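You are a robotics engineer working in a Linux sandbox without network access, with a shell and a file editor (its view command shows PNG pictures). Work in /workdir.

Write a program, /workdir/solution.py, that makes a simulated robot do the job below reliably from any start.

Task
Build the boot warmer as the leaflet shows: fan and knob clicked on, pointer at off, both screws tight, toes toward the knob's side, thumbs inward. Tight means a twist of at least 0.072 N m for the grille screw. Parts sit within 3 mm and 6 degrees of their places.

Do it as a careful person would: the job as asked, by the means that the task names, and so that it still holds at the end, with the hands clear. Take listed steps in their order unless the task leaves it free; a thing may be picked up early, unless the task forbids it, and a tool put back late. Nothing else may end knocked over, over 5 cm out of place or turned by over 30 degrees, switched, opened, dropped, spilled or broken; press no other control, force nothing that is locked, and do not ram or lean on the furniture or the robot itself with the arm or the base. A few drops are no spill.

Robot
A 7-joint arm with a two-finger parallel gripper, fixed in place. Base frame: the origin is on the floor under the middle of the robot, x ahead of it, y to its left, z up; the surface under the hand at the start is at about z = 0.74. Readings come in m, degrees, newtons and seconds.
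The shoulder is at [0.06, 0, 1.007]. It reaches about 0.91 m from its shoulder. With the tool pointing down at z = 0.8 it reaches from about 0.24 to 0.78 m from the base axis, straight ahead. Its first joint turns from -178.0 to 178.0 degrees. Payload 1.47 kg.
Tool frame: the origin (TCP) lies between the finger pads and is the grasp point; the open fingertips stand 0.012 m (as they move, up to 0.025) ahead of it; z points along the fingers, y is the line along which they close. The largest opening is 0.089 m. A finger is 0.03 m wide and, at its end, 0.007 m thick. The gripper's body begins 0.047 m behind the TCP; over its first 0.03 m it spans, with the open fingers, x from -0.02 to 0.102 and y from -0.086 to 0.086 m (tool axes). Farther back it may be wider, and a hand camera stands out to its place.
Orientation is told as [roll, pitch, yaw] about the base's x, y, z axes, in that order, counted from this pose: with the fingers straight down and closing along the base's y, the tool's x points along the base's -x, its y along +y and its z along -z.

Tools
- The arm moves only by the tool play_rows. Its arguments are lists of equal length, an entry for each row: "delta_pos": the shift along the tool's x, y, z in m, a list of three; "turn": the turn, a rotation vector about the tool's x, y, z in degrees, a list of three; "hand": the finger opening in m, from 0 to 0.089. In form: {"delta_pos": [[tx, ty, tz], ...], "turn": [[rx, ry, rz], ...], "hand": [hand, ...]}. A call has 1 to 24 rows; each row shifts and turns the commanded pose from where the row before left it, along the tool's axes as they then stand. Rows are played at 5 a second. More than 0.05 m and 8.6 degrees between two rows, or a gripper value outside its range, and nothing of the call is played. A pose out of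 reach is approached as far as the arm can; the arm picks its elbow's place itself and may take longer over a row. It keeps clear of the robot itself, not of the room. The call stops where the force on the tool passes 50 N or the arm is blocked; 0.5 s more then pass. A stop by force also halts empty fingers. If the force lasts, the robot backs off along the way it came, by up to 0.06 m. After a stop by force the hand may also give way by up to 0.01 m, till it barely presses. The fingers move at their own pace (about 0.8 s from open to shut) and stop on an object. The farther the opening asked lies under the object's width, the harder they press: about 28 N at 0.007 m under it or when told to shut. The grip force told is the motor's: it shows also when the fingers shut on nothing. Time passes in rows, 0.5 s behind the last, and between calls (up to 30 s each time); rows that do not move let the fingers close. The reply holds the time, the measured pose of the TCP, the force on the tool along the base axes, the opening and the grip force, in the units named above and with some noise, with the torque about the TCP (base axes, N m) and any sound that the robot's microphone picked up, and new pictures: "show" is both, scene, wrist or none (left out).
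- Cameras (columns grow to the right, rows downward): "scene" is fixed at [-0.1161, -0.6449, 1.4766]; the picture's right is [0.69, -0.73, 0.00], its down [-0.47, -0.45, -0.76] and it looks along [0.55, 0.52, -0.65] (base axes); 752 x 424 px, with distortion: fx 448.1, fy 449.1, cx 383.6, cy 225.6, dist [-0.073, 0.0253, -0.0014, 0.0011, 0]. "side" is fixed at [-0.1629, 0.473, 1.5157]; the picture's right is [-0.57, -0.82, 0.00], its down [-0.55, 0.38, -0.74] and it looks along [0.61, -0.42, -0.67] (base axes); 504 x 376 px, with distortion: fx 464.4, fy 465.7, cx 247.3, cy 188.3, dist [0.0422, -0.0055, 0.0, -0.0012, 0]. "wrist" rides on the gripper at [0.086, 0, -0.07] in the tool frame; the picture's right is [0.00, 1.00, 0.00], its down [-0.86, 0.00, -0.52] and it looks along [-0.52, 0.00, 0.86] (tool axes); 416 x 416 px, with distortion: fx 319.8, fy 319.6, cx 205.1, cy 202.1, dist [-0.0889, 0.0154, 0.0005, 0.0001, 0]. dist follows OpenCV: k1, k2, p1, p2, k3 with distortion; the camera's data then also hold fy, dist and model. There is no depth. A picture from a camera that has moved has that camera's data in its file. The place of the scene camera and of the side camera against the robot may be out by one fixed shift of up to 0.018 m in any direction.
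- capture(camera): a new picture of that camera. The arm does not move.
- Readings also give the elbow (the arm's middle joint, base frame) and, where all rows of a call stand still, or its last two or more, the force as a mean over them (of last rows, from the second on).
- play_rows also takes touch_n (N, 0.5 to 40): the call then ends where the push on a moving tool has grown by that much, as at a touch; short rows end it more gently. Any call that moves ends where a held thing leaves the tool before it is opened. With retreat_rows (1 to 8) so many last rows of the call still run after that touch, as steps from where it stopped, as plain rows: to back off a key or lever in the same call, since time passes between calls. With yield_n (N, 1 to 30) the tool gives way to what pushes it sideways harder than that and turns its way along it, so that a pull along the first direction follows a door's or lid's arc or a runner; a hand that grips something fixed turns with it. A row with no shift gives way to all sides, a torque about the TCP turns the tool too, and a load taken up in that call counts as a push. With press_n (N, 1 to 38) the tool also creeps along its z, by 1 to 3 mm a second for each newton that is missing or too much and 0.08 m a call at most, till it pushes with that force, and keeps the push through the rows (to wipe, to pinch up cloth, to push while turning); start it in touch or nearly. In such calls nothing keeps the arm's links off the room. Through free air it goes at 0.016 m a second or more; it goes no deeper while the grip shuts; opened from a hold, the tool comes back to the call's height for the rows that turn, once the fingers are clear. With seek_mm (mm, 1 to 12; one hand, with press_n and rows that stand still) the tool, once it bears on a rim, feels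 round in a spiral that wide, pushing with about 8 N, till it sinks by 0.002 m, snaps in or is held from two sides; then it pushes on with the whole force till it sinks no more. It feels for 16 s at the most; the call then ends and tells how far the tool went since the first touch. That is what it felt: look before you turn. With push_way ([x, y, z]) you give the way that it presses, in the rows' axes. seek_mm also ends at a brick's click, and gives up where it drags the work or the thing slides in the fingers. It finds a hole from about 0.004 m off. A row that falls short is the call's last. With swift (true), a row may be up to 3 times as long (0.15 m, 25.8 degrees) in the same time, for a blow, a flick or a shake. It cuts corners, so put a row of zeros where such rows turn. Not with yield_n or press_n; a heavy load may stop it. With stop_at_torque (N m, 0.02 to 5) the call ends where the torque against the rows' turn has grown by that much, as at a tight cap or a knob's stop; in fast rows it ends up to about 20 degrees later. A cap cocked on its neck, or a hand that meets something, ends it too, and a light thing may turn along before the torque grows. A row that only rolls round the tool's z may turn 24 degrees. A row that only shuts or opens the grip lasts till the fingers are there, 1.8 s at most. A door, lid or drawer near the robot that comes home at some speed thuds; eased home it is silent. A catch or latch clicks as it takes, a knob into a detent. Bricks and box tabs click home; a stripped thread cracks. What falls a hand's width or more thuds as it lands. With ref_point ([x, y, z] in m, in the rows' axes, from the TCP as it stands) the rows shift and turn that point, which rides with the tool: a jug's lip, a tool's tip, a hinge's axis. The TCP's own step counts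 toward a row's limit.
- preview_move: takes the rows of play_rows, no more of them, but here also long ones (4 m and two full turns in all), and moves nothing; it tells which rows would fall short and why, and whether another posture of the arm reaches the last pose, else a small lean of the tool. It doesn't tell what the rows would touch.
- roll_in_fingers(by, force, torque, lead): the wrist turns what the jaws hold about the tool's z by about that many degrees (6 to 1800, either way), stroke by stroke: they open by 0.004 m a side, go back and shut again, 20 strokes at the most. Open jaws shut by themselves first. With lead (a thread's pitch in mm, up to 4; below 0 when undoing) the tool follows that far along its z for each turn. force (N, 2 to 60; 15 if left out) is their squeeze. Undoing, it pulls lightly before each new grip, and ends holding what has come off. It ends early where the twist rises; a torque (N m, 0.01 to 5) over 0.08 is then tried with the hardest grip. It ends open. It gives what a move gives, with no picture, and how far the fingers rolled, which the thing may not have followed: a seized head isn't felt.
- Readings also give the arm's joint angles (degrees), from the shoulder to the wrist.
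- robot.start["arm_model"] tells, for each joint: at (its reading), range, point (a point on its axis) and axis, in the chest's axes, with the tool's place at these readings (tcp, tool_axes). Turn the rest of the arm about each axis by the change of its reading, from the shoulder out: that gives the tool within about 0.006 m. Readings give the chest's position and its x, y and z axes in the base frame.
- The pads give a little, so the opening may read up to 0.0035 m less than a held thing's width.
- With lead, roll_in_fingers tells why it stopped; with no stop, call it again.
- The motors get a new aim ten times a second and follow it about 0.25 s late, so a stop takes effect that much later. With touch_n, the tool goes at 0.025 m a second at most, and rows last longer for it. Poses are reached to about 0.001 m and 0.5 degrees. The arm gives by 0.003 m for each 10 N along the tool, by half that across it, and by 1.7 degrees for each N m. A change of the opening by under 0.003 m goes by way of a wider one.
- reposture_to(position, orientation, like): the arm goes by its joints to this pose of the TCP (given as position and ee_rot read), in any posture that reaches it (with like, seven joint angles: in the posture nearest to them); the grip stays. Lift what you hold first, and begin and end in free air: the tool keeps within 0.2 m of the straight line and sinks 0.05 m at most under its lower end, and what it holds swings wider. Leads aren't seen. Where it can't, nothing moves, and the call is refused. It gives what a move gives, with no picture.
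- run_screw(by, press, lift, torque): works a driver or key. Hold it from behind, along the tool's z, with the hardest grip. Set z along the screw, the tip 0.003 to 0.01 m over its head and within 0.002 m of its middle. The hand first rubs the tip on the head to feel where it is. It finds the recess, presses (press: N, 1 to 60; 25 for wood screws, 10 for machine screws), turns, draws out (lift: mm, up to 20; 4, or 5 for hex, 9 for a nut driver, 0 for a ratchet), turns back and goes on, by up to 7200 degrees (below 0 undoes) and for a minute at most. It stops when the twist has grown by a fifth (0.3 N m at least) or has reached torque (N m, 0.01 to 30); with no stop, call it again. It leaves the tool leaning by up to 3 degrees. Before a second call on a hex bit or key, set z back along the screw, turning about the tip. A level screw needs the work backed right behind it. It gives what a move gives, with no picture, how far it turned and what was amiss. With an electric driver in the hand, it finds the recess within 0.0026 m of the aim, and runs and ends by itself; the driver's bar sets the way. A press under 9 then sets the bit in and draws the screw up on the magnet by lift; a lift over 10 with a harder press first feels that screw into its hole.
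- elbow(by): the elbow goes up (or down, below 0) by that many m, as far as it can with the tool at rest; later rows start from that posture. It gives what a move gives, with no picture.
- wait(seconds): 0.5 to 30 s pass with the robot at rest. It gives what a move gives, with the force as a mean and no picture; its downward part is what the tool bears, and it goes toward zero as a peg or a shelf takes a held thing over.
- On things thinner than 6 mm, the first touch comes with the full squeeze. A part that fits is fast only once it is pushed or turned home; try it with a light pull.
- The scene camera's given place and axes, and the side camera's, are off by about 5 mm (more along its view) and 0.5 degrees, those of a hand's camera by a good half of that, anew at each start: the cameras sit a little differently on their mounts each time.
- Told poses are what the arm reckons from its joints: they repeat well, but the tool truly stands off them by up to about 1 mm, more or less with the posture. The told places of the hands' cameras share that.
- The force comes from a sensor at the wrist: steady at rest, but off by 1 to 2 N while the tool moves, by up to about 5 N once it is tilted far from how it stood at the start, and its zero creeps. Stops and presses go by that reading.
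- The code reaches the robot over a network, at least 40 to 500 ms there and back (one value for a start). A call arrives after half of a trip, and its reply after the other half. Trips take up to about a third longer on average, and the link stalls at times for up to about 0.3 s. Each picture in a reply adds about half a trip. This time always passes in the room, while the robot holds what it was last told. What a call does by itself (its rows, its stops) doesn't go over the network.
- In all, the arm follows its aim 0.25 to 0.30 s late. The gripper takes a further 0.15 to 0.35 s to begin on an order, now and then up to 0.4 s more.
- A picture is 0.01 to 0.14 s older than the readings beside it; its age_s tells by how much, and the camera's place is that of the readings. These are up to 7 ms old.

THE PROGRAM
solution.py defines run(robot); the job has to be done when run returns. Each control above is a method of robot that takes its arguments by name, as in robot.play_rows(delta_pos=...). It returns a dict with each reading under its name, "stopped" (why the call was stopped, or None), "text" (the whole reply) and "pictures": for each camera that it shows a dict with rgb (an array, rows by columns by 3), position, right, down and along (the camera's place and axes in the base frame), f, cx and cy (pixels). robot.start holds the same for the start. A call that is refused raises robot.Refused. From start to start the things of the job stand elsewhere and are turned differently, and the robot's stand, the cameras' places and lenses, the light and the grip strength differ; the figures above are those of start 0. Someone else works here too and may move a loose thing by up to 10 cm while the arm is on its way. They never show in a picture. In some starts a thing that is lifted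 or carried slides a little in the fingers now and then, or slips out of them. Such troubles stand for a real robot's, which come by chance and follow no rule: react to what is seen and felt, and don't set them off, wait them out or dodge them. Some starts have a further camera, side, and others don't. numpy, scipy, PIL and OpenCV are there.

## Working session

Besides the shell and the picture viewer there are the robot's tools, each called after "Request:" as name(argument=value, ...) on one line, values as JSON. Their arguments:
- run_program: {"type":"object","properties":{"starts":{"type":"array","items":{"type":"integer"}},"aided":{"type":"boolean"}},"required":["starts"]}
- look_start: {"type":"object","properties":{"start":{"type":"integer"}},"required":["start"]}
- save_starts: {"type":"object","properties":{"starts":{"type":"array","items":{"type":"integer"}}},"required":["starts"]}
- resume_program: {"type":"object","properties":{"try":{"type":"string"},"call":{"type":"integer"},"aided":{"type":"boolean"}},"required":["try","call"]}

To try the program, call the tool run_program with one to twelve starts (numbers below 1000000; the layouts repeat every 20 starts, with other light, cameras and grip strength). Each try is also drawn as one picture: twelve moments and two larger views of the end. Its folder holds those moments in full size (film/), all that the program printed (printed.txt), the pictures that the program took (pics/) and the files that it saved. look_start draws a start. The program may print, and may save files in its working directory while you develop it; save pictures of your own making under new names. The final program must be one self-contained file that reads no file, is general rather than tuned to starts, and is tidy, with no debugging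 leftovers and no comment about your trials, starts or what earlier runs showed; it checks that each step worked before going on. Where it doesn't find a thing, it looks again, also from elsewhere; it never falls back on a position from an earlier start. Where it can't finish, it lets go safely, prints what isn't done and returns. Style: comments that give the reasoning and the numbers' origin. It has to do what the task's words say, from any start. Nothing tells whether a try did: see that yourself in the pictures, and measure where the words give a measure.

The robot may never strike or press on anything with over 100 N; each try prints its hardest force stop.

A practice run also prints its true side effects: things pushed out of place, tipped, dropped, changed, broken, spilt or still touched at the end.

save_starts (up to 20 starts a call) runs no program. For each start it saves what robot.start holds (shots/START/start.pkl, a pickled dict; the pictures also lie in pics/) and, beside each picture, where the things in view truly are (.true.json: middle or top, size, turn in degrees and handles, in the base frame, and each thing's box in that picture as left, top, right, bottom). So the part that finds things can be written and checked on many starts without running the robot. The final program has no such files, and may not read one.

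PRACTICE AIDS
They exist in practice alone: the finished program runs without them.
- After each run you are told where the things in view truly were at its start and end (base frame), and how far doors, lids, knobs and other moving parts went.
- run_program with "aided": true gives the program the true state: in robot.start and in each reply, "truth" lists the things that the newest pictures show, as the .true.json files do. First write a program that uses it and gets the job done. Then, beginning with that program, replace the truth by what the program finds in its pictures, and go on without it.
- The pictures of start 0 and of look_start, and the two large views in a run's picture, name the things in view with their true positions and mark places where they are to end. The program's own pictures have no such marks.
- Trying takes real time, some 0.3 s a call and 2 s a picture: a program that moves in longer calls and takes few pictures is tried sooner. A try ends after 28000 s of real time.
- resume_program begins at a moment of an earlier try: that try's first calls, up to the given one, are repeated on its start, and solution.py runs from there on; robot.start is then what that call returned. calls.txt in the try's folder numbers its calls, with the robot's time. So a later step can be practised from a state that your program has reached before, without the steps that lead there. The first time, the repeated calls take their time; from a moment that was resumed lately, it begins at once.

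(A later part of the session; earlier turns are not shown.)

```bash
cd /workdir && ls && wc -l src/*.py
```

```text
__pycache__
bcal.py
camlib.py
cstat.py
devlib.py
drvlib.py
lib.py
m1.py
m2.py
m3.py
m4.py
mfit.py
mont.py
ov.py
pics
runs
shots
sl.sh
solution.py
src
start0
t1.py
t2.py
t3.py
v
  154 src/a_geom.py
   38 src/b0_hand.py
  249 src/c_edges.py
  131 src/d_parts.py
  259 src/e_find.py
  141 src/f_arm.py
  229 src/g_plan.py
   28 src/h_steps.py
 1229 total
```

```bash
cd /workdir && cat src/a_geom.py src/b0_hand.py src/d_parts.py
```

```text
import functools
import itertools

import cv2
import numpy as np
from scipy.spatial import ConvexHull
from scipy.spatial.transform import Rotation

MM = 0.001
UP = np.array([0.0, 0.0, 1.0])


# ---------------------------------------------------------------- geometry
# A pose is a 4 x 4 matrix. Lengths are in m and angles in degrees.

def pose(position=(0, 0, 0), axes=None):
    out = np.eye(4)
    out[:3, 3] = position
    if axes is not None:
        out[:3, :3] = axes
    return out


def rotation(vector):
    """The matrix of a rotation vector in degrees."""
    return cv2.Rodrigues(np.radians(np.asarray(vector, float)))[0]


def rotation_vector(axes):
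    return Rotation.from_matrix(axes).as_rotvec(degrees=True)


def spin(yaw, position=(0, 0, 0)):
    return pose(position, rotation([0, 0, yaw]))


def inverse(frame):
    return pose(-frame[:3, :3].T @ frame[:3, 3], frame[:3, :3].T)


def carry(frame, points):
    """Points given in a frame, told in the frame's parent."""
    return np.asarray(points, float) @ frame[:3, :3].T + frame[:3, 3]


def shifted(frame, by):
    return pose(frame[:3, 3] + by, frame[:3, :3])


def heading(vector):
    return np.degrees(np.arctan2(vector[1], vector[0]))


def wrap(angle, period=360.0):
    return (angle + period / 2) % period - period / 2


def unit(vector):
    return vector / np.linalg.norm(vector, axis=-1, keepdims=True)


def angle_between(a, b):
    return np.degrees(np.arccos(np.clip(unit(np.asarray(a, float)) @ unit(np.asarray(b, float)), -1, 1)))


def apart(a, b):
    """The level distance between two poses."""
    return np.linalg.norm(a[:2, 3] - b[:2, 3])


def nudged(frame, step):
    """The pose shifted by step[:3] and turned about its origin by step[3:] (radians), in the parent's axes."""
    return pose(frame[:3, 3] + step[:3], rotation(np.degrees(step[3:])) @ frame[:3, :3])


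class Solid:
    """A convex body: its corners, its face planes, and its edges with the two faces that meet in each."""

    def __init__(self, points):
        points = np.asarray(points, float)
        hull = ConvexHull(points)
        self.corners, self.triangles = points[hull.vertices], points[hull.simplices]
        self.planes = np.unique(hull.equations.round(6), axis=0)
        ends, faces = [], []
        for face, (simplex, neighbours) in enumerate(zip(hull.simplices, hull.neighbors)):
            for opposite, other in enumerate(neighbours):
                pair = hull.equations[[face, other], :3]
                if other > face and pair[0] @ pair[1] < 0.99999:
                    ends.append(points[np.delete(simplex, opposite)])
                    faces.append(pair)
        self.ends, self.faces = np.array(ends), np.array(faces)

    def distance(self, points):
        """How far points lie outside; near corners it tells too little, which errs on the safe side."""
        return (points @ self.planes[:, :3].T + self.planes[:, 3]).max(-1)

    def surface(self, spacing):
        """Points all over the body, about spacing apart."""
        points = [self.corners]
        for a, b, c in self.triangles:
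            count = int(np.ceil(1.5 * max(np.linalg.norm([b - a, c - a, c - b], axis=1)) / spacing))
            s, t = (grid.ravel() for grid in np.meshgrid(*[np.linspace(0, 1, count + 1)] * 2))
            points.append((a + np.outer(s, b - a) + np.outer(t, c - a))[s + t < 1.001])
        points = np.vstack(points)
        kept = np.unique(np.round(points / spacing).astype(int), axis=0, return_index=True)[1]
        return np.vstack([self.corners, points[kept]])

    def hides(self, eye, points, swell):
        """Whether the body, grown by swell, lies between the eye and each point."""
        start = self.planes[:, :3] @ eye + self.planes[:, 3] - swell
        slope = (points - eye) @ self.planes[:, :3].T
        crossing = -start / np.where(np.abs(slope) < 1e-12, 1e-12, slope)
        enter = np.where(slope < 0, crossing, 0).max(1)
        leave = np.where(slope >= 0, crossing, 1).min(1)
        return enter < np.minimum(leave, 1)


def oblong(width, depth, z, radius=0.0, x=0.0, y=0.0, steps=3):
    """The corners (m) of a level rectangle given in mm, rounded by radius, counter-clockwise."""
    points = []
    for quarter, (sx, sy) in enumerate([(1, 1), (-1, 1), (-1, -1), (1, -1)]):
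        for angle in np.radians(90 * quarter + np.linspace(0, 90, steps + 1 if radius else 1)):
            points.append([x + sx * (width / 2 - radius) + radius * np.cos(angle),
                           y + sy * (depth / 2 - radius) + radius * np.sin(angle), z])
    return np.array(points) * MM


def circle(diameter, z, x=0.0, y=0.0, steps=20):
    angles = np.linspace(0, 2 * np.pi, steps, endpoint=False)
    return np.stack([x + diameter / 2 * np.cos(angles), y + diameter / 2 * np.sin(angles),
                     np.full(steps, z)], 1) * MM


def loft(*outlines):
    return Solid(np.vstack(outlines))


def block(width, depth, low, high, radius=0.0, x=0.0, y=0.0):
    return loft(oblong(width, depth, low, radius, x, y), oblong(width, depth, high, radius, x, y))


def cylinder(diameter, low, high, x=0.0, y=0.0):
    return loft(circle(diameter, low, x, y), circle(diameter, high, x, y))


def along_edges(ends, spacing):
    """Evenly spread points on line segments: the points, their directions, and each one's segment."""
    span = ends[:, 1] - ends[:, 0]
    length = np.linalg.norm(span, axis=1)
    total = np.cumsum(length)
    at = np.arange(spacing / 2, total[-1], spacing) if len(ends) else np.zeros(0)
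    index = np.searchsorted(total, at)
    way = span[index] / length[index, None]
    return ends[index, 1] - way * (total[index] - at)[:, None], way, index
# ---------------------------------------------------------------- the hand's shape
# Sizes are in mm in the tool frame, from the robot's description and from pictures of the hand.

SHOULDER = np.array([0.06, 0.0, 1.007])
WIDE_OPEN = 0.089
CAMERA = np.array([0.086, 0.0, -0.07])
CAMERA_VIEW = np.array([-0.517, 0.0, 0.856])
PAD_HALF_WIDTH, PAD_LENGTH, PALM = 15 * MM, 42 * MM, -46.5 * MM
BODY = [block(42, 108, -80, -46.5), cylinder(88, -250, -77), block(48, 44, -112, -66, x=84), block(60, 40, -150, -88, x=50)]


def tip_depth(opening):
    """How far the fingertips stand ahead of the TCP. They ride on 55 mm links: 12 mm open, 25 mm shut."""
    return 0.012 + 0.055 * (np.sqrt(1 - ((opening / 2 - 0.009) / 0.055) ** 2) - 0.7643)


@functools.cache
def fingers_at(millimetres):
    half, tip = millimetres / 2, tip_depth(millimetres * MM) / MM
    pads = [solid for side in (-1, 1) for solid in (block(30, 7, tip - 42, tip, y=side * (half + 3.5)),
                                                    block(30, 14, tip - 42, tip - 7, y=side * (half + 7.5)))]
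    links = [loft(oblong(22, 17, tip - 40, y=side * (half + 10)), oblong(22, 17, tip - 54, y=side * (half + 10)),
                  oblong(22, 1, tip - 72, y=side * (half + 41)), oblong(22, 1, tip - 84, y=side * (half + 41)),
                  oblong(22, 14, -62, y=side * 20)) for side in (-1, 1)]
    return pads, links


def finger_solids(opening):
    return sum(fingers_at(round(opening / MM)), [])


@functools.cache
def hand_points(millimetres):
    """Points all over the hand, and for each the room that it needs for being sparse and less well known."""
    pads, links = fingers_at(millimetres)
    groups = [(np.vstack([solid.surface(spacing * MM) for solid in solids]), extra * MM)
              for solids, spacing, extra in [(pads, 3, 0), (links, 6, 1), (BODY[:1], 6, 0), (BODY[1:], 12, 6)]]
    return np.vstack([points for points, _ in groups]), np.concatenate([np.full(len(points), extra) for points, extra in groups])
# ---------------------------------------------------------------- the kit
# All sizes are in mm, measured from close pictures of the parts. A part's origin is the middle of its foot.

TABLE = 0.74
DECK = 55 * MM  # the base's top over the bench


class Grip:
    """Two opposite faces for the pads: the line of closing (degrees from the part's x), the width between
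    the faces, their span sideways and upward, and how far their middle lies along the line of closing."""

    def __init__(self, way, width, span, height, middle=0.0, cost=0.0):
        self.axis = rotation([0, 0, way])[:, 0]
        self.width, self.cost = width * MM, cost
        sideways = np.cross(UP, self.axis)
        self.face = MM * np.array([middle * self.axis + s * sideways + z * UP
                                   for s in np.linspace(*span, 9) for z in np.linspace(*height, 13)])
        self.size = MM * np.array([span[1] - span[0], height[1] - height[0]])


def round_grips(width, height):
    return [Grip(way, width, (-1, 1), height) for way in range(0, 180, 30)]


class Kind:
    """A sort of thing. turns is how often it looks the same in one turn (0: round), and tinted lists
    the solids that show its colour. stands are the poses in which it is laid out on the bench."""

    def __init__(self, name, count, colour, shape, turns, grips=(), tinted=None, stands=(np.eye(4),), body=None,
                 reversible=False):
        self.name, self.count, self.colour, self.shape, self.turns = name, count, colour, shape, turns
        self.grips, self.stands, self.body, self.reversible = grips, list(stands), body or shape, reversible
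        self.tinted = range(len(shape.solids)) if tinted is None else tinted

    def falls(self):
        """The other poses in which it can come to rest: on those faces of its hull that hold its middle lowest."""
        planes = Solid(self.shape.corners).planes
        heights = -(planes[:, :3] @ self.shape.middle + planes[:, 3])
        taken, found = [-stand[2, :3] for stand in self.stands], []
        for index in np.argsort(heights):
            down = planes[index, :3]
            if heights[index] > heights[planes[:, :3] @ down > np.cos(np.radians(25))].min() + 1e-6:
                continue
            twins = [rotation([0, 0, turn]) @ down for turn in np.arange(0, 360, 360 / (self.turns or 36))]
            twins += [twin * [1, -1, -1] for twin in twins] * self.reversible
            if all(angle_between(twin, other) > 20 for twin in twins for other in taken):
                taken.append(down)
                axes = Rotation.align_vectors([-UP], [down])[0].as_matrix()
                found.append(pose(UP * -(self.shape.corners @ axes[2]).min(), axes))
        return found


def tube_kind(name, width, depth, height):
    shape = Shape([loft(*[oblong(width - inset, depth - inset, z, 3.5)
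                          for inset, z in [(2, 0), (0, 3.5), (0, height - 3.5), (2, height)]])],
                  [Mark(oblong(width - 6.8, depth - 6.8, z), 1, facing) for z, facing in [(height, 1), (0, -1)]])
    return Kind(name, 2, "grey", shape, 2, reversible=True,
                grips=[Grip(90, depth, (4 - width / 2, width / 2 - 4), (4, height - 4)),
                       Grip(0, width, (4 - depth / 2, depth / 2 - 4), (4, height - 4))])


def driver_section(diameter, behind):
    return circle(diameter, -behind, steps=16)


FAN = Kind("fan wheel", 1, "grey", Shape(
    [loft(circle(16, 0), circle(16, 23), circle(14, 24))]
    + [Solid(carry(spin(turn), np.vstack([oblong(17.6, 1.5, 0.5, x=15.8, y=3), oblong(17.6, 1.5, 10.2, x=15.8, y=-3)])))
       for turn in range(0, 360, 60)]), 6, round_grips(16, (12, 23)))
FILTER = Kind("filter pad", 1, "green", Shape(
    [loft(*[oblong(side, side, z) for side, z in [(54.4, 0), (58, 1.8), (58, 14.2), (54.4, 16)]])]), 4,
    [Grip(way, 58, (-27, 27), (2, 14)) for way in (0, 90)], reversible=True)
GRILLE = Kind("grille", 1, "grey", Shape(
    [block(66, 66, 0, 12), block(22, 108, 0, 4), block(8, 36, 12, 25)],
    [Mark(oblong(58, 4.4, 12, y=8.9 * slot)) for slot in range(-3, 4)] + [Mark(circle(6.2, 4, y=y)) for y in (-44, 44)]),
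    2, [Grip(0, 8, (-17, 17), (13, 24)), Grip(90, 36, (-3, 3), (13, 24), cost=1.5),
        Grip(0, 66, (-31, 31), (1, 11), cost=1.5)])
# A screw stands on its tip, on the bench or 7 mm higher in a hole of the wooden block.
SCREW = Kind("screw", 2, "grey", Shape([loft(circle(8.7, 16), circle(8.7, 18.3), circle(6, 20)), cylinder(4.8, 0, 16)]),
             0, round_grips(8.7, (16, 18.5)))
IN_BLOCK = 7 * MM
# The knob's pointer is the white bar toward its -x.
KNOB = Kind("knob", 1, "orange", Shape([loft(circle(32, 0), circle(32, 18.3), circle(30, 20))],
                                       [Mark(oblong(14, 4, 20, x=-8.8), -1)]), 1, round_grips(32, (2, 18)))
POD = Kind("scent pod", 2, "purple", Shape([block(40, 30, 0, 12), block(6, 16, 12, 36)]), 2,
           [Grip(0, 6, (-7, 7), (22, 35)), Grip(90, 16, (-2, 2), (22, 35), cost=0.5),
            Grip(90, 30, (-18, 18), (1, 11), cost=1), Grip(0, 40, (-13, 13), (1, 11), cost=1)])
BOOT_TUBE = tube_kind("boot tube", 40, 30, 110)
GLOVE_TUBE = tube_kind("glove tube", 25, 19, 65)
COLLAR = Kind("drip collar", 2, "blue", Shape([block(58, 50, 0, 12, 4)],
                                              [Mark(oblong(51.6, 43.6, 12)), Mark(oblong(41.5, 31.5, 0), facing=-1)]), 2,
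              [Grip(90, 50, (-25, 25), (1, 11)), Grip(0, 58, (-21, 21), (1, 11))])
# The boot nozzle's toe is toward its -y, the glove nozzle's thumb toward its +x.
BOOT = Kind("boot nozzle", 2, "orange", Shape(
    [block(46, 36, 0, 24, 1.5), loft(oblong(46, 36, 24, 1.5), oblong(47.2, 52.3, 42, 13.6, y=-5.8),
                                     oblong(32.8, 61, 55.8, 16.3, y=-21.7), oblong(27.3, 32.3, 60, 10.5, y=-32))],
    [Mark(oblong(2, 18, 60, x=x, y=-31.7), 1) for x in (-6, 0, 6)]), 1,
    [Grip(0, 47, (-16, 14), (10, 44)), Grip(90, 72.6, (-5, 5), (40, 57), middle=-15.9, cost=4)])
GLOVE = Kind("glove nozzle", 2, "yellow", Shape(
    [block(30.5, 26, 0, 19.2, 1.5),
     loft(oblong(30.5, 26, 19.2, 1.5), oblong(38, 17.8, 44.3, 4.7), oblong(28.9, 10.3, 64.5, 2), oblong(17.3, 8.2, 70, 3.5)),
     loft(*[carry(pose(np.array(end) * MM, rotation([0, 40.5, 0])), circle(11, 0, steps=12))
            for end in [(14.5, 0, 29), (29.3, 0, 46.3)]])]), 1,
    [Grip(90, 26, (-13, 13), (2, 19)), Grip(0, 52.5, (-3, 3), (39, 47), middle=7.2, cost=4)])
# The driver's origin is where the shaft leaves the handle, and its z runs to the tip. Neck and cap are yellow.
# It lies on handle and tip, which sets its axis 13.3 mm high and 3.2 degrees downhill.
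SHAFT = 101 * MM
DRIVER = Kind("screwdriver", 1, "yellow", Shape(
    [loft(*[driver_section(*section) for section in sections]) for sections in [
        [(19.4, 0), (26.4, 5), (24, 22)], [(33, 83), (32, 92), (26.7, 97.5), (13.6, 100.5)],
        [(24, 22), (31.8, 44), (33, 83)], [(1, -101), (5.5, -96), (5.5, 0)]]]), 1,
    tinted=(0, 1), stands=[pose(UP * 13.3 * MM, rotation([0, 93.2, 0]))])
BLOCK = Kind("wooden block", 1, "pale", Shape([block(80, 36, 0, 16, 4)], [Mark(circle(4.6, 16, x), 1) for x in (-20, 20)]), 2)

# Large things are looked for first, so that a piece of one is not taken for a small one.
LOOSE_KINDS = [BOOT, GLOVE, DRIVER, FILTER, COLLAR, POD, KNOB, BOOT_TUBE, GRILLE, FAN, GLOVE_TUBE, BLOCK, SCREW]

# The base's origin is the middle of its top; its knob is toward -y. The fingers can enter the fan's pocket.
BOOT_SOCKETS, GLOVE_SOCKETS = [(-92, 51), (92, 51)], [(-92, -40), (92, -40)]
POCKET, SCREW_HOLES, KNOB_SHAFT = (0, 15), [(0, -29), (0, 59)], (0, -66)
BASE = Kind("base", 1, "dark", Shape(
    [block(270, 180, -55, 0, 14)],
    [Mark(oblong(40.8, 30.8, 0, 0, *at), 1) for at in BOOT_SOCKETS] + [Mark(oblong(25.8, 19.8, 0, 0, *at), 1) for at in GLOVE_SOCKETS]
    + [Mark(oblong(58.8, 58.8, 0, 0, *POCKET), 1)]), 1,
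    body=Shape([block(106, 180, -55, 0, x=x) for x in (-82, 82)] + [block(58, 76, -55, 0, y=-52), block(58, 46, -55, 0, y=67),
                                                                    block(58, 58, -55, -33, y=15)]))
# The leaflet is an A3 card that leans back by 30 degrees; its origin is the middle of its lower edge.
LEAN = np.tan(np.radians(30))
LEAFLET = Kind("leaflet", 1, "grey", Shape([loft(oblong(420, 3, 0, y=1.5), oblong(420, 3, 257, y=1.5 + 257 * LEAN))]), 1,
               body=Shape([loft(oblong(424, 220, 0, y=108), oblong(424, 70, 262, y=33 + 262 * LEAN))]))
```

```bash
cd /workdir && cat src/c_edges.py src/e_find.py
```

```text
# ---------------------------------------------------------------- pictures and edge fitting

# The wood's usual tint (see Picture.tint), and the parts' hues against it as measured in the hand camera.
WOOD = np.array([0.22, 0.36, 4.7])
TINTS = {"grey": (-0.19, -0.28), "blue": (-0.6, -0.85), "purple": (0.25, -1.05), "orange": (0.43, 0.5),
         "yellow": (-0.04, 0.8), "green": (-0.85, 0.19)}


def ramp(value, none, full):
    return np.clip((value - none) / (full - none), 0, 1)


class Picture:
    """A picture with its camera. frame is the camera's pose: x right, y down, z along the view."""

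    def __init__(self, data, tool=None, opening=None):
        self.rgb = np.asarray(data["rgb"])[..., :3]
        self.size = np.array(self.rgb.shape[1::-1])
        self.focal = np.array([data["f"], data.get("fy", data["f"])], float)
        self.centre = np.array([data["cx"], data["cy"]], float)
        self.dist = np.array(data.get("dist", [0] * 5), float)
        axes = Rotation.from_matrix(np.array([data["right"], data["down"], data["along"]]).T).as_matrix()
        self.told = pose(data["position"], axes)
        self.frame = self.told
        self.tool, self.opening = tool, opening
        self.cache = {}

    @property
    def eye(self):
        return self.frame[:3, 3]

    def project(self, points):
        seen = (np.asarray(points, float) - self.eye) @ self.frame[:3, :3]
        depth = np.maximum(seen[..., 2], 1e-3)
        x, y = np.clip(seen[..., 0] / depth, -3, 3), np.clip(seen[..., 1] / depth, -3, 3)
        k1, k2, p1, p2, k3 = self.dist
        r2 = np.minimum(x * x + y * y, 1.5)  # the lens polynomial means nothing far outside the picture
        gain = 1 + r2 * (k1 + r2 * (k2 + r2 * k3))
        return np.stack([x * gain + 2 * p1 * x * y + p2 * (r2 + 2 * x * x),
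                         y * gain + p1 * (r2 + 2 * y * y) + 2 * p2 * x * y], -1) * self.focal + self.centre

    def rays(self, pixels):
        flat = (np.asarray(pixels, float).reshape(-1, 1, 2) - self.centre) / self.focal
        flat = cv2.undistortPoints(flat, np.eye(3), self.dist).reshape(-1, 2)
        return unit(np.c_[flat, np.ones(len(flat))] @ self.frame[:3, :3].T)

    def on_level(self, pixels, z):
        rays = self.rays(pixels)
        return self.eye + rays * ((z - self.eye[2]) / np.minimum(rays[:, 2:], -1e-3))

    def paint(self, mask, corners, value=1):
        """Fills the outline of a convex body's corners into a mask."""
        if np.all((corners - self.eye) @ self.frame[:3, 2] > 0.01):
            outline = cv2.convexHull((self.project(corners) * 8).round().astype(np.int32))
            cv2.fillConvexPoly(mask, outline, value, shift=3)

    def overlap(self, shape, frame, other, where):
        """Whether the spheres round two shapes overlap as seen from here."""
        one, two = carry(frame, shape.middle) - self.eye, carry(where, other.middle) - self.eye
        spans = np.arcsin(np.minimum([shape.radius / np.linalg.norm(one), other.radius / np.linalg.norm(two)], 1))
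        return spans[1] > 1.5 or angle_between(one, two) < np.degrees(spans.sum())

    def shows(self, points):
        """The share of the points that lie in the picture, clear of the fingers."""
        ahead = (points - self.eye) @ self.frame[:3, 2] > 0.02
        return np.mean(ahead & (self.sample(self.clear, self.project(points)) > 0))

    @property
    def clear(self):
        """1 where the picture is not taken up by the robot's own fingers."""
        if "clear" not in self.cache:
            mask = np.zeros(self.rgb.shape[:2], np.uint8)
            if self.tool is not None:
                for solid in finger_solids(self.opening):
                    self.paint(mask, carry(self.tool, solid.corners))
            self.cache["clear"] = 1 - cv2.dilate(mask, np.ones((7, 7), np.uint8))
        return self.cache["clear"]

    def sample(self, image, pixels):
        """Values of an image between its pixels; 0 outside it."""
        flat = np.asarray(pixels, np.float32).reshape(-1, 2)
        padded = np.zeros((-(-max(len(flat), 1) // 1024) * 1024, 2), np.float32)
        padded[:len(flat)] = flat
        values = cv2.remap(image, padded.reshape(-1, 1024, 2), None, cv2.INTER_LINEAR)
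        return values.reshape((-1,) + image.shape[2:])[:len(flat)].reshape(pixels.shape[:-1] + image.shape[2:])

    @property
    def opponent(self):
        """Brightness and two colour differences. Brightness counts half, since shadows change it most."""
        if "opponent" not in self.cache:
            mix = np.array([[0.17, 0.17, 0.16], [0.8, -1.0, 0.0], [0.0, 0.72, -1.0]], np.float32)
            self.cache["opponent"] = cv2.GaussianBlur(self.rgb.astype(np.float32) @ mix.T, (0, 0), 0.7)
        return self.cache["opponent"]

    @property
    def tint(self):
        """log(R/G), log(G/B) and log brightness, each less the wood's, which takes out colour cast and exposure."""
        if "tint" not in self.cache:
            logs = np.log(cv2.GaussianBlur(self.rgb.astype(np.float32), (0, 0), 0.7) + 6)
            tint = np.dstack([logs[..., 0] - logs[..., 1], logs[..., 1] - logs[..., 2], logs.mean(2)])
            woody = np.all(np.abs(tint - WOOD) < [0.15, 0.2, 0.9], 2)
            self.cache["tint"] = tint - (np.median(tint[woody], 0) if woody.mean() > 0.04 else WOOD).astype(np.float32)
        return self.cache["tint"]

    def likeness(self, colour):
        """From 0 to 1 for each pixel, how much it looks like that colour."""
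        if colour not in self.cache:
            hue, light = self.tint[..., :2], self.tint[..., 2]
            if colour in ("wood", "pale"):
                value = ramp(np.linalg.norm(hue - np.float32([0.02, 0.04]), axis=2), 0.28, 0.18)
                if colour == "pale":
                    around = cv2.medianBlur(np.uint8(np.clip(128 + 80 * np.where(value > 0.5, light, 0), 0, 255)), 121)
                    value = value * ramp(light - (around.astype(np.float32) - 128) / 80, 0.08, 0.25)
            else:
                aim = np.float32(TINTS["grey" if colour == "dark" else colour])
                along = hue @ aim / (aim @ aim)
                aside = np.linalg.norm(hue - along[..., None] * aim, axis=2)
                if colour in ("grey", "dark"):
                    value = ramp(along, 0.35, 0.7) * ramp(along, 2.0, 1.6) * ramp(aside, 0.22, 0.12)
                    value = value * (ramp(light, -1.1, -0.7) if colour == "grey" else ramp(light, -0.2, -0.5))
                else:
                    start = 0.45 if colour == "blue" else 0.25  # grey lies a third of the way from wood to blue
                    value = ramp(along, start, start + 0.25) * ramp(aside / np.maximum(along, 0.3) / np.linalg.norm(aim), 0.45, 0.25)
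            self.cache[colour] = value.astype(np.float32)
        return self.cache[colour]


class Mark:
    """A closed line on a level face. sign is 1 if it is darker inside, -1 if lighter, 0 if either."""

    def __init__(self, outline, sign=0, facing=1):
        self.ends = np.stack([outline, np.roll(outline, -1, 0)], 1)
        self.sign, self.facing = sign, facing


class Shape:
    """A thing as convex solids, with marks drawn on them."""

    def __init__(self, solids, marks=()):
        self.solids, self.marks = list(solids), list(marks)
        self.corners = np.vstack([solid.corners for solid in self.solids])
        self.middle = (self.corners.min(0) + self.corners.max(0)) / 2
        self.radius = np.linalg.norm(self.corners - self.middle, axis=1).max()

    def skin(self):
        return np.vstack([solid.surface(np.clip(self.radius / 10, 2 * MM, 5 * MM)) for solid in self.solids])

    def distance(self, points):
        return np.min([solid.distance(points) for solid in self.solids], 0)

    def edges(self, eye, spacing):
        """Points on the outlines, sharp creases and marks seen from eye: points, directions, signs."""
        found = []
        for solid in self.solids:
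            front = np.einsum("efk,ek->ef", solid.faces, eye - solid.ends[:, 0]) > 0
            sharp = np.einsum("ek,ek->e", solid.faces[:, 0], solid.faces[:, 1]) < 0.3
            ends = solid.ends[(front[:, 0] != front[:, 1]) | (front.all(1) & sharp)]
            points, ways, _ = along_edges(ends, spacing)
            seen = np.ones(len(points), bool)
            for other in self.solids:
                if other is not solid:
                    seen &= ~other.hides(eye, points, 0.3 * MM)
            found.append((points[seen], ways[seen], np.zeros(seen.sum())))
        for mark in self.marks:
            if (eye[2] - mark.ends[0, 0, 2]) * mark.facing > 0.25 * np.linalg.norm(eye - mark.ends[0, 0]):
                points, ways, _ = along_edges(mark.ends, spacing)
                seen = np.ones(len(points), bool)
                for solid in self.solids:
                    seen &= ~solid.hides(eye, points + mark.facing * 0.3 * MM * UP, 0)
                found.append((points[seen], ways[seen] * mark.facing, np.full(seen.sum(), mark.sign)))
        return [np.concatenate(column) for column in zip(*found)]


class Edges:
    """A shape's edge points in one picture, each with the offset (px) to the edge that the picture shows there."""

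    def __init__(self, picture, shape, frame, reach, others=()):
        eye = carry(inverse(frame), picture.eye)
        spacing = max(3.0 * np.linalg.norm(eye - shape.middle) / picture.focal[0], shape.radius / 60)
        points, ways, signs = shape.edges(eye, spacing)
        placed = carry(frame, points)
        pixels = picture.project(placed)
        along = picture.project(placed + 1e-4 * ways @ frame[:3, :3].T) - pixels
        use = (picture.sample(picture.clear, pixels) > 0) & np.all((pixels > 5) & (pixels < picture.size - 6), 1)
        use &= np.linalg.norm(along, axis=1) > 1e-4
        for other, where in others:
            back = inverse(where)
            for solid in other.solids if picture.overlap(shape, frame, other, where) else ():
                use &= ~solid.hides(carry(back, picture.eye), carry(back, placed), 1.5 * MM)
        self.picture, self.points, pixels, along = picture, points[use], pixels[use], unit(along[use])
        self.normals = np.stack([-along[:, 1], along[:, 0]], 1)

        steps = np.arange(-reach - 1.5, reach + 1.51, 0.5)
        grid = pixels[:, None] + steps[:, None] * self.normals[:, None]
        profile = sum(picture.sample(picture.opponent, grid + k * along[:, None]) for k in (-1, 0, 1)) / 3
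        slope, steps = (profile[:, 3:] - profile[:, :-3]) / 1.5, (steps[3:] + steps[:-3]) / 2
        signs = signs[use, None]
        strength = np.where(signs == 0, np.linalg.norm(slope, axis=2), 2 * signs * slope[..., 0])
        left, mid, right = strength[:, :-2], strength[:, 1:-1], strength[:, 2:]
        # Of several edges the nearer is preferred, unless a farther one is much stronger.
        merit = np.sqrt(np.maximum(mid, 0)) * np.exp(-0.5 * (steps[1:-1] / reach) ** 2) * ((mid >= left) & (mid > right))
        best, rows = merit.argmax(1), np.arange(len(pixels))
        left, mid, right = left[rows, best], mid[rows, best], right[rows, best]
        self.offsets = steps[best + 1] + 0.25 * np.clip((left - right) / np.minimum(left - 2 * mid + right, -1e-6), -1, 1)
        self.targets = pixels + self.offsets[:, None] * self.normals
        # Grain makes slopes of up to 2 grey levels per pixel; from 8 on an edge counts in full.
        self.weights = np.clip((mid - 2) / 6, 0, 1) * (merit[rows, best] > 0)

    def misses(self, frame):
        return np.einsum("nk,nk->n", self.picture.project(carry(frame, self.points)) - self.targets, self.normals)


LEVEL = np.eye(6)[[0, 1, 5]]  # the ways a thing can move on a level surface


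def robust_step(misses, weights, count, scale, stiffness):
    """Gauss-Newton with Cauchy weights on misses(step); stiffness pulls each parameter toward no change."""
    step = np.zeros(count)
    rest = misses(step)
    slopes = np.stack([(misses(1e-5 * way) - rest) / 1e-5 for way in np.eye(count)], 1)
    for _ in range(6):
        weighted = slopes.T * (weights / (1 + ((rest + slopes @ step) / scale) ** 2))
        step = -np.linalg.solve(weighted @ slopes + np.diag(stiffness), weighted @ rest)
    return step


def fit(shape, frame, pictures, freedom=LEVEL, reaches=(5, 3, 2, 2), others=()):
    """Moves a pose along the given freedoms till the shape's edges lie on those in the pictures.

    Gives the pose and the share of the shape's visible edge that the pictures bear out to within 1 px.
    """
    # What the edges leave undecided stays as it is: 10 mm or 0.5 rad cost as much as one pixel.
    stiffness = np.abs(freedom) @ np.array([1e4] * 3 + [4.0] * 3)
    for reach in reaches:
        edges = [Edges(picture, shape, frame, reach, others) for picture in pictures]
        weights = np.concatenate([e.weights for e in edges])
        if weights.sum() < 4:
            return frame, 0.0

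        def misses(step):
            return np.concatenate([e.misses(nudged(frame, step @ freedom)) for e in edges])

        step = robust_step(misses, weights, len(freedom), max(0.5, reach / 4), stiffness)
        share = np.mean(np.minimum(2 * weights, 1) * (np.abs(misses(step)) < 1))
        frame = nudged(frame, step @ freedom)
    return frame, share
# ---------------------------------------------------------------- finding things

CELL = 5 * MM
CHART = np.stack(np.meshgrid(np.arange(-0.5, 1.1, CELL), np.arange(-1.0, 1.1, CELL)), -1)  # a plan of the room's near part


def chart(pictures, z, colour):
    """How a colour shows on the level z in plan: its mean and its best over the pictures that see each cell."""
    points = np.dstack([CHART, np.full(CHART.shape[:2], z)])
    total, count, best = np.zeros((3,) + CHART.shape[:2], np.float32)
    for picture in pictures:
        pixels = picture.project(points)
        ahead = unit(points - picture.eye) @ picture.frame[:3, 2] > 0.65
        seen = ahead * (picture.sample(picture.clear, pixels) > 0)
        value = seen * picture.sample(picture.likeness(colour), pixels)
        total, count, best = total + value, count + seen, np.maximum(best, value)
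    return np.where(count > 0, total / np.maximum(count, 1), 0.5), np.where(count > 0, best, 0.5)


def best_match(probes, yaws, allowed):
    """The level pose at which sets of probe points (plan, points) read most from their plans, and the mean reading."""
    best = (-np.inf, None)
    for yaw in yaws:
        total = 0
        for plan, points in probes:
            cells = np.round(carry(spin(yaw), points)[:, :2] / CELL).astype(int)
            half = np.abs(cells).max()
            kernel = np.zeros((2 * half + 1,) * 2, np.float32)
            np.add.at(kernel, (cells[:, 1] + half, cells[:, 0] + half), 1 / len(cells) / len(probes))
            total = total + cv2.filter2D(plan.astype(np.float32), -1, kernel)
        cell = np.unravel_index(np.argmax(total * allowed), allowed.shape)
        if total[cell] > best[0]:
            best = (total[cell], spin(yaw, [*CHART[cell], TABLE]))
    return best[::-1]


def around(outline, spacing=CELL):
    return along_edges(Mark(outline).ends, spacing)[0]


def sight_base(pictures):
    """The base's rough pose, but for a half turn: a dark oblong with wood all round. Also how well that fits, up to 1."""
    top = np.vstack([around(oblong(270 - inset, 180 - inset, 0)) for inset in (20, 50, 110)])
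    probes = [(chart(pictures, TABLE + DECK, "dark")[0], top),
              (chart(pictures, TABLE + DECK, "wood")[1], around(oblong(300, 210, 0)))]
    frame, match = best_match(probes, range(0, 180, 4), np.linalg.norm(CHART, axis=2) < 0.85)
    return shifted(frame, DECK * UP), match


def find_base(pictures, others=()):
    """The base's pose from the hand's pictures; the sockets tell which way round it stands."""
    rough = sight_base(pictures)[0]
    return max((fit(BASE.shape, rough @ spin(turn), pictures, reaches=(10, 6, 4, 3, 2), others=others) for turn in (0, 180)),
               key=lambda found: found[1])


def find_leaflet(pictures, base):
    """The leaflet's pose: a leaning oblong that hides the wood, somewhere behind the base."""
    across = np.linspace(-0.2, 0.2, 60)
    probes = [(chart(pictures, TABLE, "wood")[1], np.array([[x, -0.012, 0] for x in across]))]
    for height in (0.01, 0.06, 0.12):
        wood = chart(pictures, TABLE + height, "wood")[0]
        probes += [(1 - wood, np.array([[x, height * LEAN, 0] for x in across])),
                   (wood, np.array([[x, height * LEAN, 0] for x in (-0.23, -0.22, 0.22, 0.23)]))]
    outward = unit(base[:2, 3])
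    behind = (CHART - base[:2, 3]) @ outward
    frame, _ = best_match(probes, heading(outward) - 90 + np.arange(-40, 41, 2), (behind > 0.1) & (behind < 0.45))
    return fit(LEAFLET.shape, frame, pictures, reaches=(6, 4, 3, 2))


def calibrate(pictures, base):
    """Where the hand camera truly sits against its told place, and the base's pose, from views of the base."""
    mount = np.eye(4)
    # The camera is off by about 3 mm and 0.3 degrees; so much costs as much as a third of a pixel.
    stiffness = np.array([1e4] * 3 + [4e3] * 3 + [1.0] * 3)
    for reach in (8, 6, 4, 3, 2, 2):
        edges = [Edges(picture, BASE.shape, base, reach) for picture in pictures]

        def misses(step):
            for picture in pictures:
                picture.frame = picture.told @ nudged(mount, step[:6])
            return np.concatenate([e.misses(nudged(base, step[6:] @ LEVEL)) for e in edges])

        step = robust_step(misses, np.concatenate([e.weights for e in edges]), 9, max(0.4, reach / 5), stiffness)
        misses(step)
        mount, base = nudged(mount, step[:6]), nudged(base, step[6:] @ LEVEL)
    return mount, base


class Thing:
    def __init__(self, kind, frame, score=1.0):
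        self.kind, self.frame, self.score = kind, frame, score
        self.fitted = False  # whether it has been built in

    @property
    def middle(self):
        return carry(self.frame, self.kind.shape.middle)


def stamp(picture, kind, frame):
    """A thing drawn small: the corner of its patch in the picture, where it shows its colour, and a ring round it."""
    pixels = [picture.project(carry(frame, solid.corners)) for solid in kind.shape.solids]
    corner = np.floor(np.vstack(pixels).min(0)).astype(int) - 5
    size = np.ceil(np.vstack(pixels).max(0)).astype(int) + 6 - corner
    patch = np.zeros(size[::-1], np.uint8)
    eye = carry(inverse(frame), picture.eye)
    outlines = [(outline, 2 if index in kind.tinted else 1) for index, outline in enumerate(pixels)]
    outlines += [(picture.project(carry(frame, mark.ends[:, 0])), 1) for mark in kind.shape.marks
                 if (eye[2] - mark.ends[0, 0, 2]) * mark.facing > 0]
    for outline, value in outlines:
        cv2.fillConvexPoly(patch, cv2.convexHull(((outline - corner) * 8).round().astype(np.int32)), value, shift=3)
    return corner, patch == 2, (cv2.dilate(patch, np.ones((9, 9), np.uint8)) > 0) & (patch == 0)


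def window(image, corner, shape, outside):
    """A patch of an image, which may reach over its border."""
    shift = np.float32([[1, 0, -corner[0]], [0, 1, -corner[1]]])
    return cv2.warpAffine(image, shift, tuple(map(int, shape[::-1])), flags=cv2.INTER_NEAREST, borderValue=outside)


def colour_match(kind, frame, pictures, open_masks):
    """How much of a thing's outline its colour fills, less how much of the ring round it, where the masks are open."""
    sums = np.zeros(4)
    for picture, mask in zip(pictures, open_masks):
        corner, inside, ring = stamp(picture, kind, frame)
        value = window(picture.likeness(kind.colour), corner, inside.shape, 0)
        counted = window(mask, corner, inside.shape, 0) > 0
        sums += [value[inside & counted].sum(), (inside & counted).sum(), value[ring & counted].sum(), (ring & counted).sum()]
        sums[1] += 0.15 * (inside & ~counted).sum()  # what is hidden is poor evidence
    return sums[0] / max(sums[1], 1) - sums[2] / max(sums[3], 1)


def guesses(picture, mask, kind, rests, level):
    """Rough poses of a kind in one picture: its drawing, at every turn, is slid over each patch of its colour."""
    value = np.where(mask > 0, picture.likeness(kind.colour), 0.3).astype(np.float32)
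    patches = cv2.morphologyEx(np.uint8(value > 0.5), cv2.MORPH_CLOSE, np.ones((3, 3), np.uint8))
    _, _, stats, centres = cv2.connectedComponentsWithStats(patches)
    found = []
    for (left, top, width, height, area), centre in zip(stats[1:], centres[1:]):
        for rest in rests if area >= 5 else ():
            tinted = np.vstack([kind.shape.solids[index].corners for index in kind.tinted[:1 if kind is DRIVER else None]])
            anchor = (tinted.min(0) + tinted.max(0)) / 2
            z = level + carry(rest, anchor)[2]
            spot = picture.on_level(centre, z)[0]
            if np.linalg.norm(spot - picture.eye) > 0.7:
                continue
            upright = rest[2, 2] > 0.99
            period = 360 / kind.turns if upright and kind.turns else 1 if upright else 360
            peaks = []
            for yaw in np.arange(0, period, 12):
                turned = spin(yaw) @ rest
                frame = shifted(turned, spot - carry(turned, anchor))
                corner, inside, ring = stamp(picture, kind, frame)
                if not 0.2 * inside.sum() < area < 5 * inside.sum() + 60:
                    if yaw == 0 and not 0.1 * inside.sum() < area < 10 * inside.sum() + 60:
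                        break
                    continue
                play = np.array([width, height]) // 2 + 3
                scores = cv2.matchTemplate(window(value, corner - play, np.add(inside.shape, 2 * play[::-1]), 0.3),
                                           np.float32(inside / inside.sum() - ring / ring.sum()), cv2.TM_CCORR)
                _, score, _, at = cv2.minMaxLoc(scores)
                peaks.append((score, yaw, shifted(frame, picture.on_level(centre + at - play, z)[0] - spot)))
            kept = []
            for score, yaw, frame in sorted(peaks, key=lambda peak: -peak[0]):
                if score > 0.2 and len(kept) < 2 and all(abs(wrap(yaw - other, period)) > 0.24 * period for other in kept):
                    kept.append(yaw)
                    found.append((score, frame))
    return found


class Bench:
    """What is known to stand on the bench."""

    def __init__(self, base, leaflet, pictures):
        self.base, self.leaflet, self.things = Thing(BASE, base), Thing(LEAFLET, leaflet), []
        # The bench top is the hull of the wood that adjoins the base.
        self.bare = chart(pictures, TABLE, "wood")[1] > 0.6
        _, labels = cv2.connectedComponents(cv2.morphologyEx(np.uint8(self.bare), cv2.MORPH_OPEN, np.ones((3, 3), np.uint8)))
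        near = np.bincount(labels[np.linalg.norm(CHART - base[:2, 3], axis=2) < 0.3])
        cells = CHART[np.isin(labels, 1 + np.flatnonzero(near[1:] > 100))]
        self.top = Solid([[x, y, z] for x, y in cells[ConvexHull(cells).vertices] for z in (TABLE - 1, TABLE + 1)])

    def all(self, but=()):
        return [thing for thing in [self.base, self.leaflet] + self.things if thing not in but]

    def shapes(self, but=()):
        return [(thing.kind.shape, thing.frame) for thing in self.all(but)]

    def of(self, kind):
        return [thing for thing in self.things if thing.kind is kind]

    def unexplained(self, picture, but=(), held=()):
        """1 where a picture shows the bench top and no known thing."""
        if "bench" not in picture.cache:
            grid = np.dstack(np.meshgrid(*[np.arange(1.5, size, 4) for size in picture.size]))
            over = self.top.distance(picture.on_level(grid, TABLE + 0.01)).reshape(grid.shape[:2]) < 0
            picture.cache["bench"] = cv2.resize(np.uint8(over), None, fx=4, fy=4)[:picture.size[1], :picture.size[0]]
        known = np.zeros_like(picture.clear)
        for shape, frame in self.shapes(but) + list(held):
            for solid in shape.solids:
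                picture.paint(known, carry(frame, solid.corners))
        return picture.clear & picture.cache["bench"] & (1 - cv2.dilate(known, np.ones((5, 5), np.uint8)))

    def judge(self, kind, frame, pictures, masks, but=(), freedom=LEVEL, reaches=(5, 3, 2)):
        """A rough pose refined in the pictures that show it, as a thing with a score up to 1."""
        used = [index for index, picture in enumerate(pictures) if picture.shows(carry(frame, kind.shape.corners)) > 0.6]
        used = sorted(used, key=lambda index: np.linalg.norm(pictures[index].eye - frame[:3, 3]))[:4]
        if not used:
            return Thing(kind, frame, 0.0)
        pictures, masks = [pictures[index] for index in used], [masks[index] for index in used]
        frame, share = fit(kind.shape, frame, pictures, freedom, reaches, self.shapes(but))
        thing = Thing(kind, frame, np.sqrt(share * max(colour_match(kind, frame, pictures, masks), 0)))
        thing.note = (round(share, 2), round(colour_match(kind, frame, pictures, masks), 2), len(used))
        return thing

    def clashes(self, thing):
        """Whether a thing would stand out of the arm's reach, off the bench or inside another."""
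        points = carry(thing.frame, np.vstack([thing.kind.shape.corners, thing.kind.shape.middle]))
        return np.linalg.norm(thing.middle - SHOULDER) > 0.96 or self.top.distance(thing.middle) > 0 or any(
            other.kind.body.distance(carry(inverse(other.frame), points)).min() < -4 * MM
            for other in self.all() if {other.kind, thing.kind} != {BLOCK, SCREW})

    def search(self, pictures, kinds=LOOSE_KINDS, fallen=False, log=None):
        """Adds what the pictures show of the things that are missing, as laid out or also as they may have fallen."""
        for kind in kinds:
            if len(self.of(kind)) >= kind.count:
                continue
            blocks = self.of(BLOCK) if kind is SCREW else []
            masks = [self.unexplained(picture, blocks) for picture in pictures]
            rough = [guess for picture, mask in zip(pictures, masks)
                     for guess in guesses(picture, mask, kind, kind.stands + kind.falls * fallen, TABLE)]
            rough += [(1.0, holder.frame @ pose([x * MM, 0, IN_BLOCK])) for holder in blocks for x in (-20, 20)]
            tried, found = [], []
            for _, frame in sorted(rough, key=lambda guess: -guess[0]):
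                if len(tried) < (60 if fallen else 16) and not any(alike(kind, frame, other) for other in tried):
                    tried.append(frame)
                    found.append(self.judge(kind, frame, pictures, masks))
            for thing in sorted(found, key=lambda thing: -thing.score):
                ok = thing.score > 0.35 and len(self.of(kind)) < kind.count and not self.clashes(thing) \
                    and all(np.linalg.norm(thing.middle - other.middle) > 0.008 for other in self.of(kind))
                if log is not None:
                    log.append((thing, ok))
                if ok:
                    self.things.append(thing)


def twins(kind):
    """The poses, in its own frame, in which a thing looks the same."""
    turns = [spin(turn) for turn in np.arange(0, 360, 360 / (kind.turns or 12))]
    over = pose(2 * kind.shape.middle[2] * UP, rotation([180, 0, 0]))
    return turns + [turn @ over for turn in turns] * kind.reversible


def alike(kind, one, other, shift=4 * MM, turn=15):
    """Whether two poses of a thing are much the same."""
    if np.linalg.norm(carry(one, kind.shape.middle) - carry(other, kind.shape.middle)) > shift:
        return False
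    between = (inverse(one) @ other)[:3, :3]
    return max(np.sum(twin[:3, :3] * between) for twin in twins(kind)) > 1 + 2 * np.cos(np.radians(turn))
```

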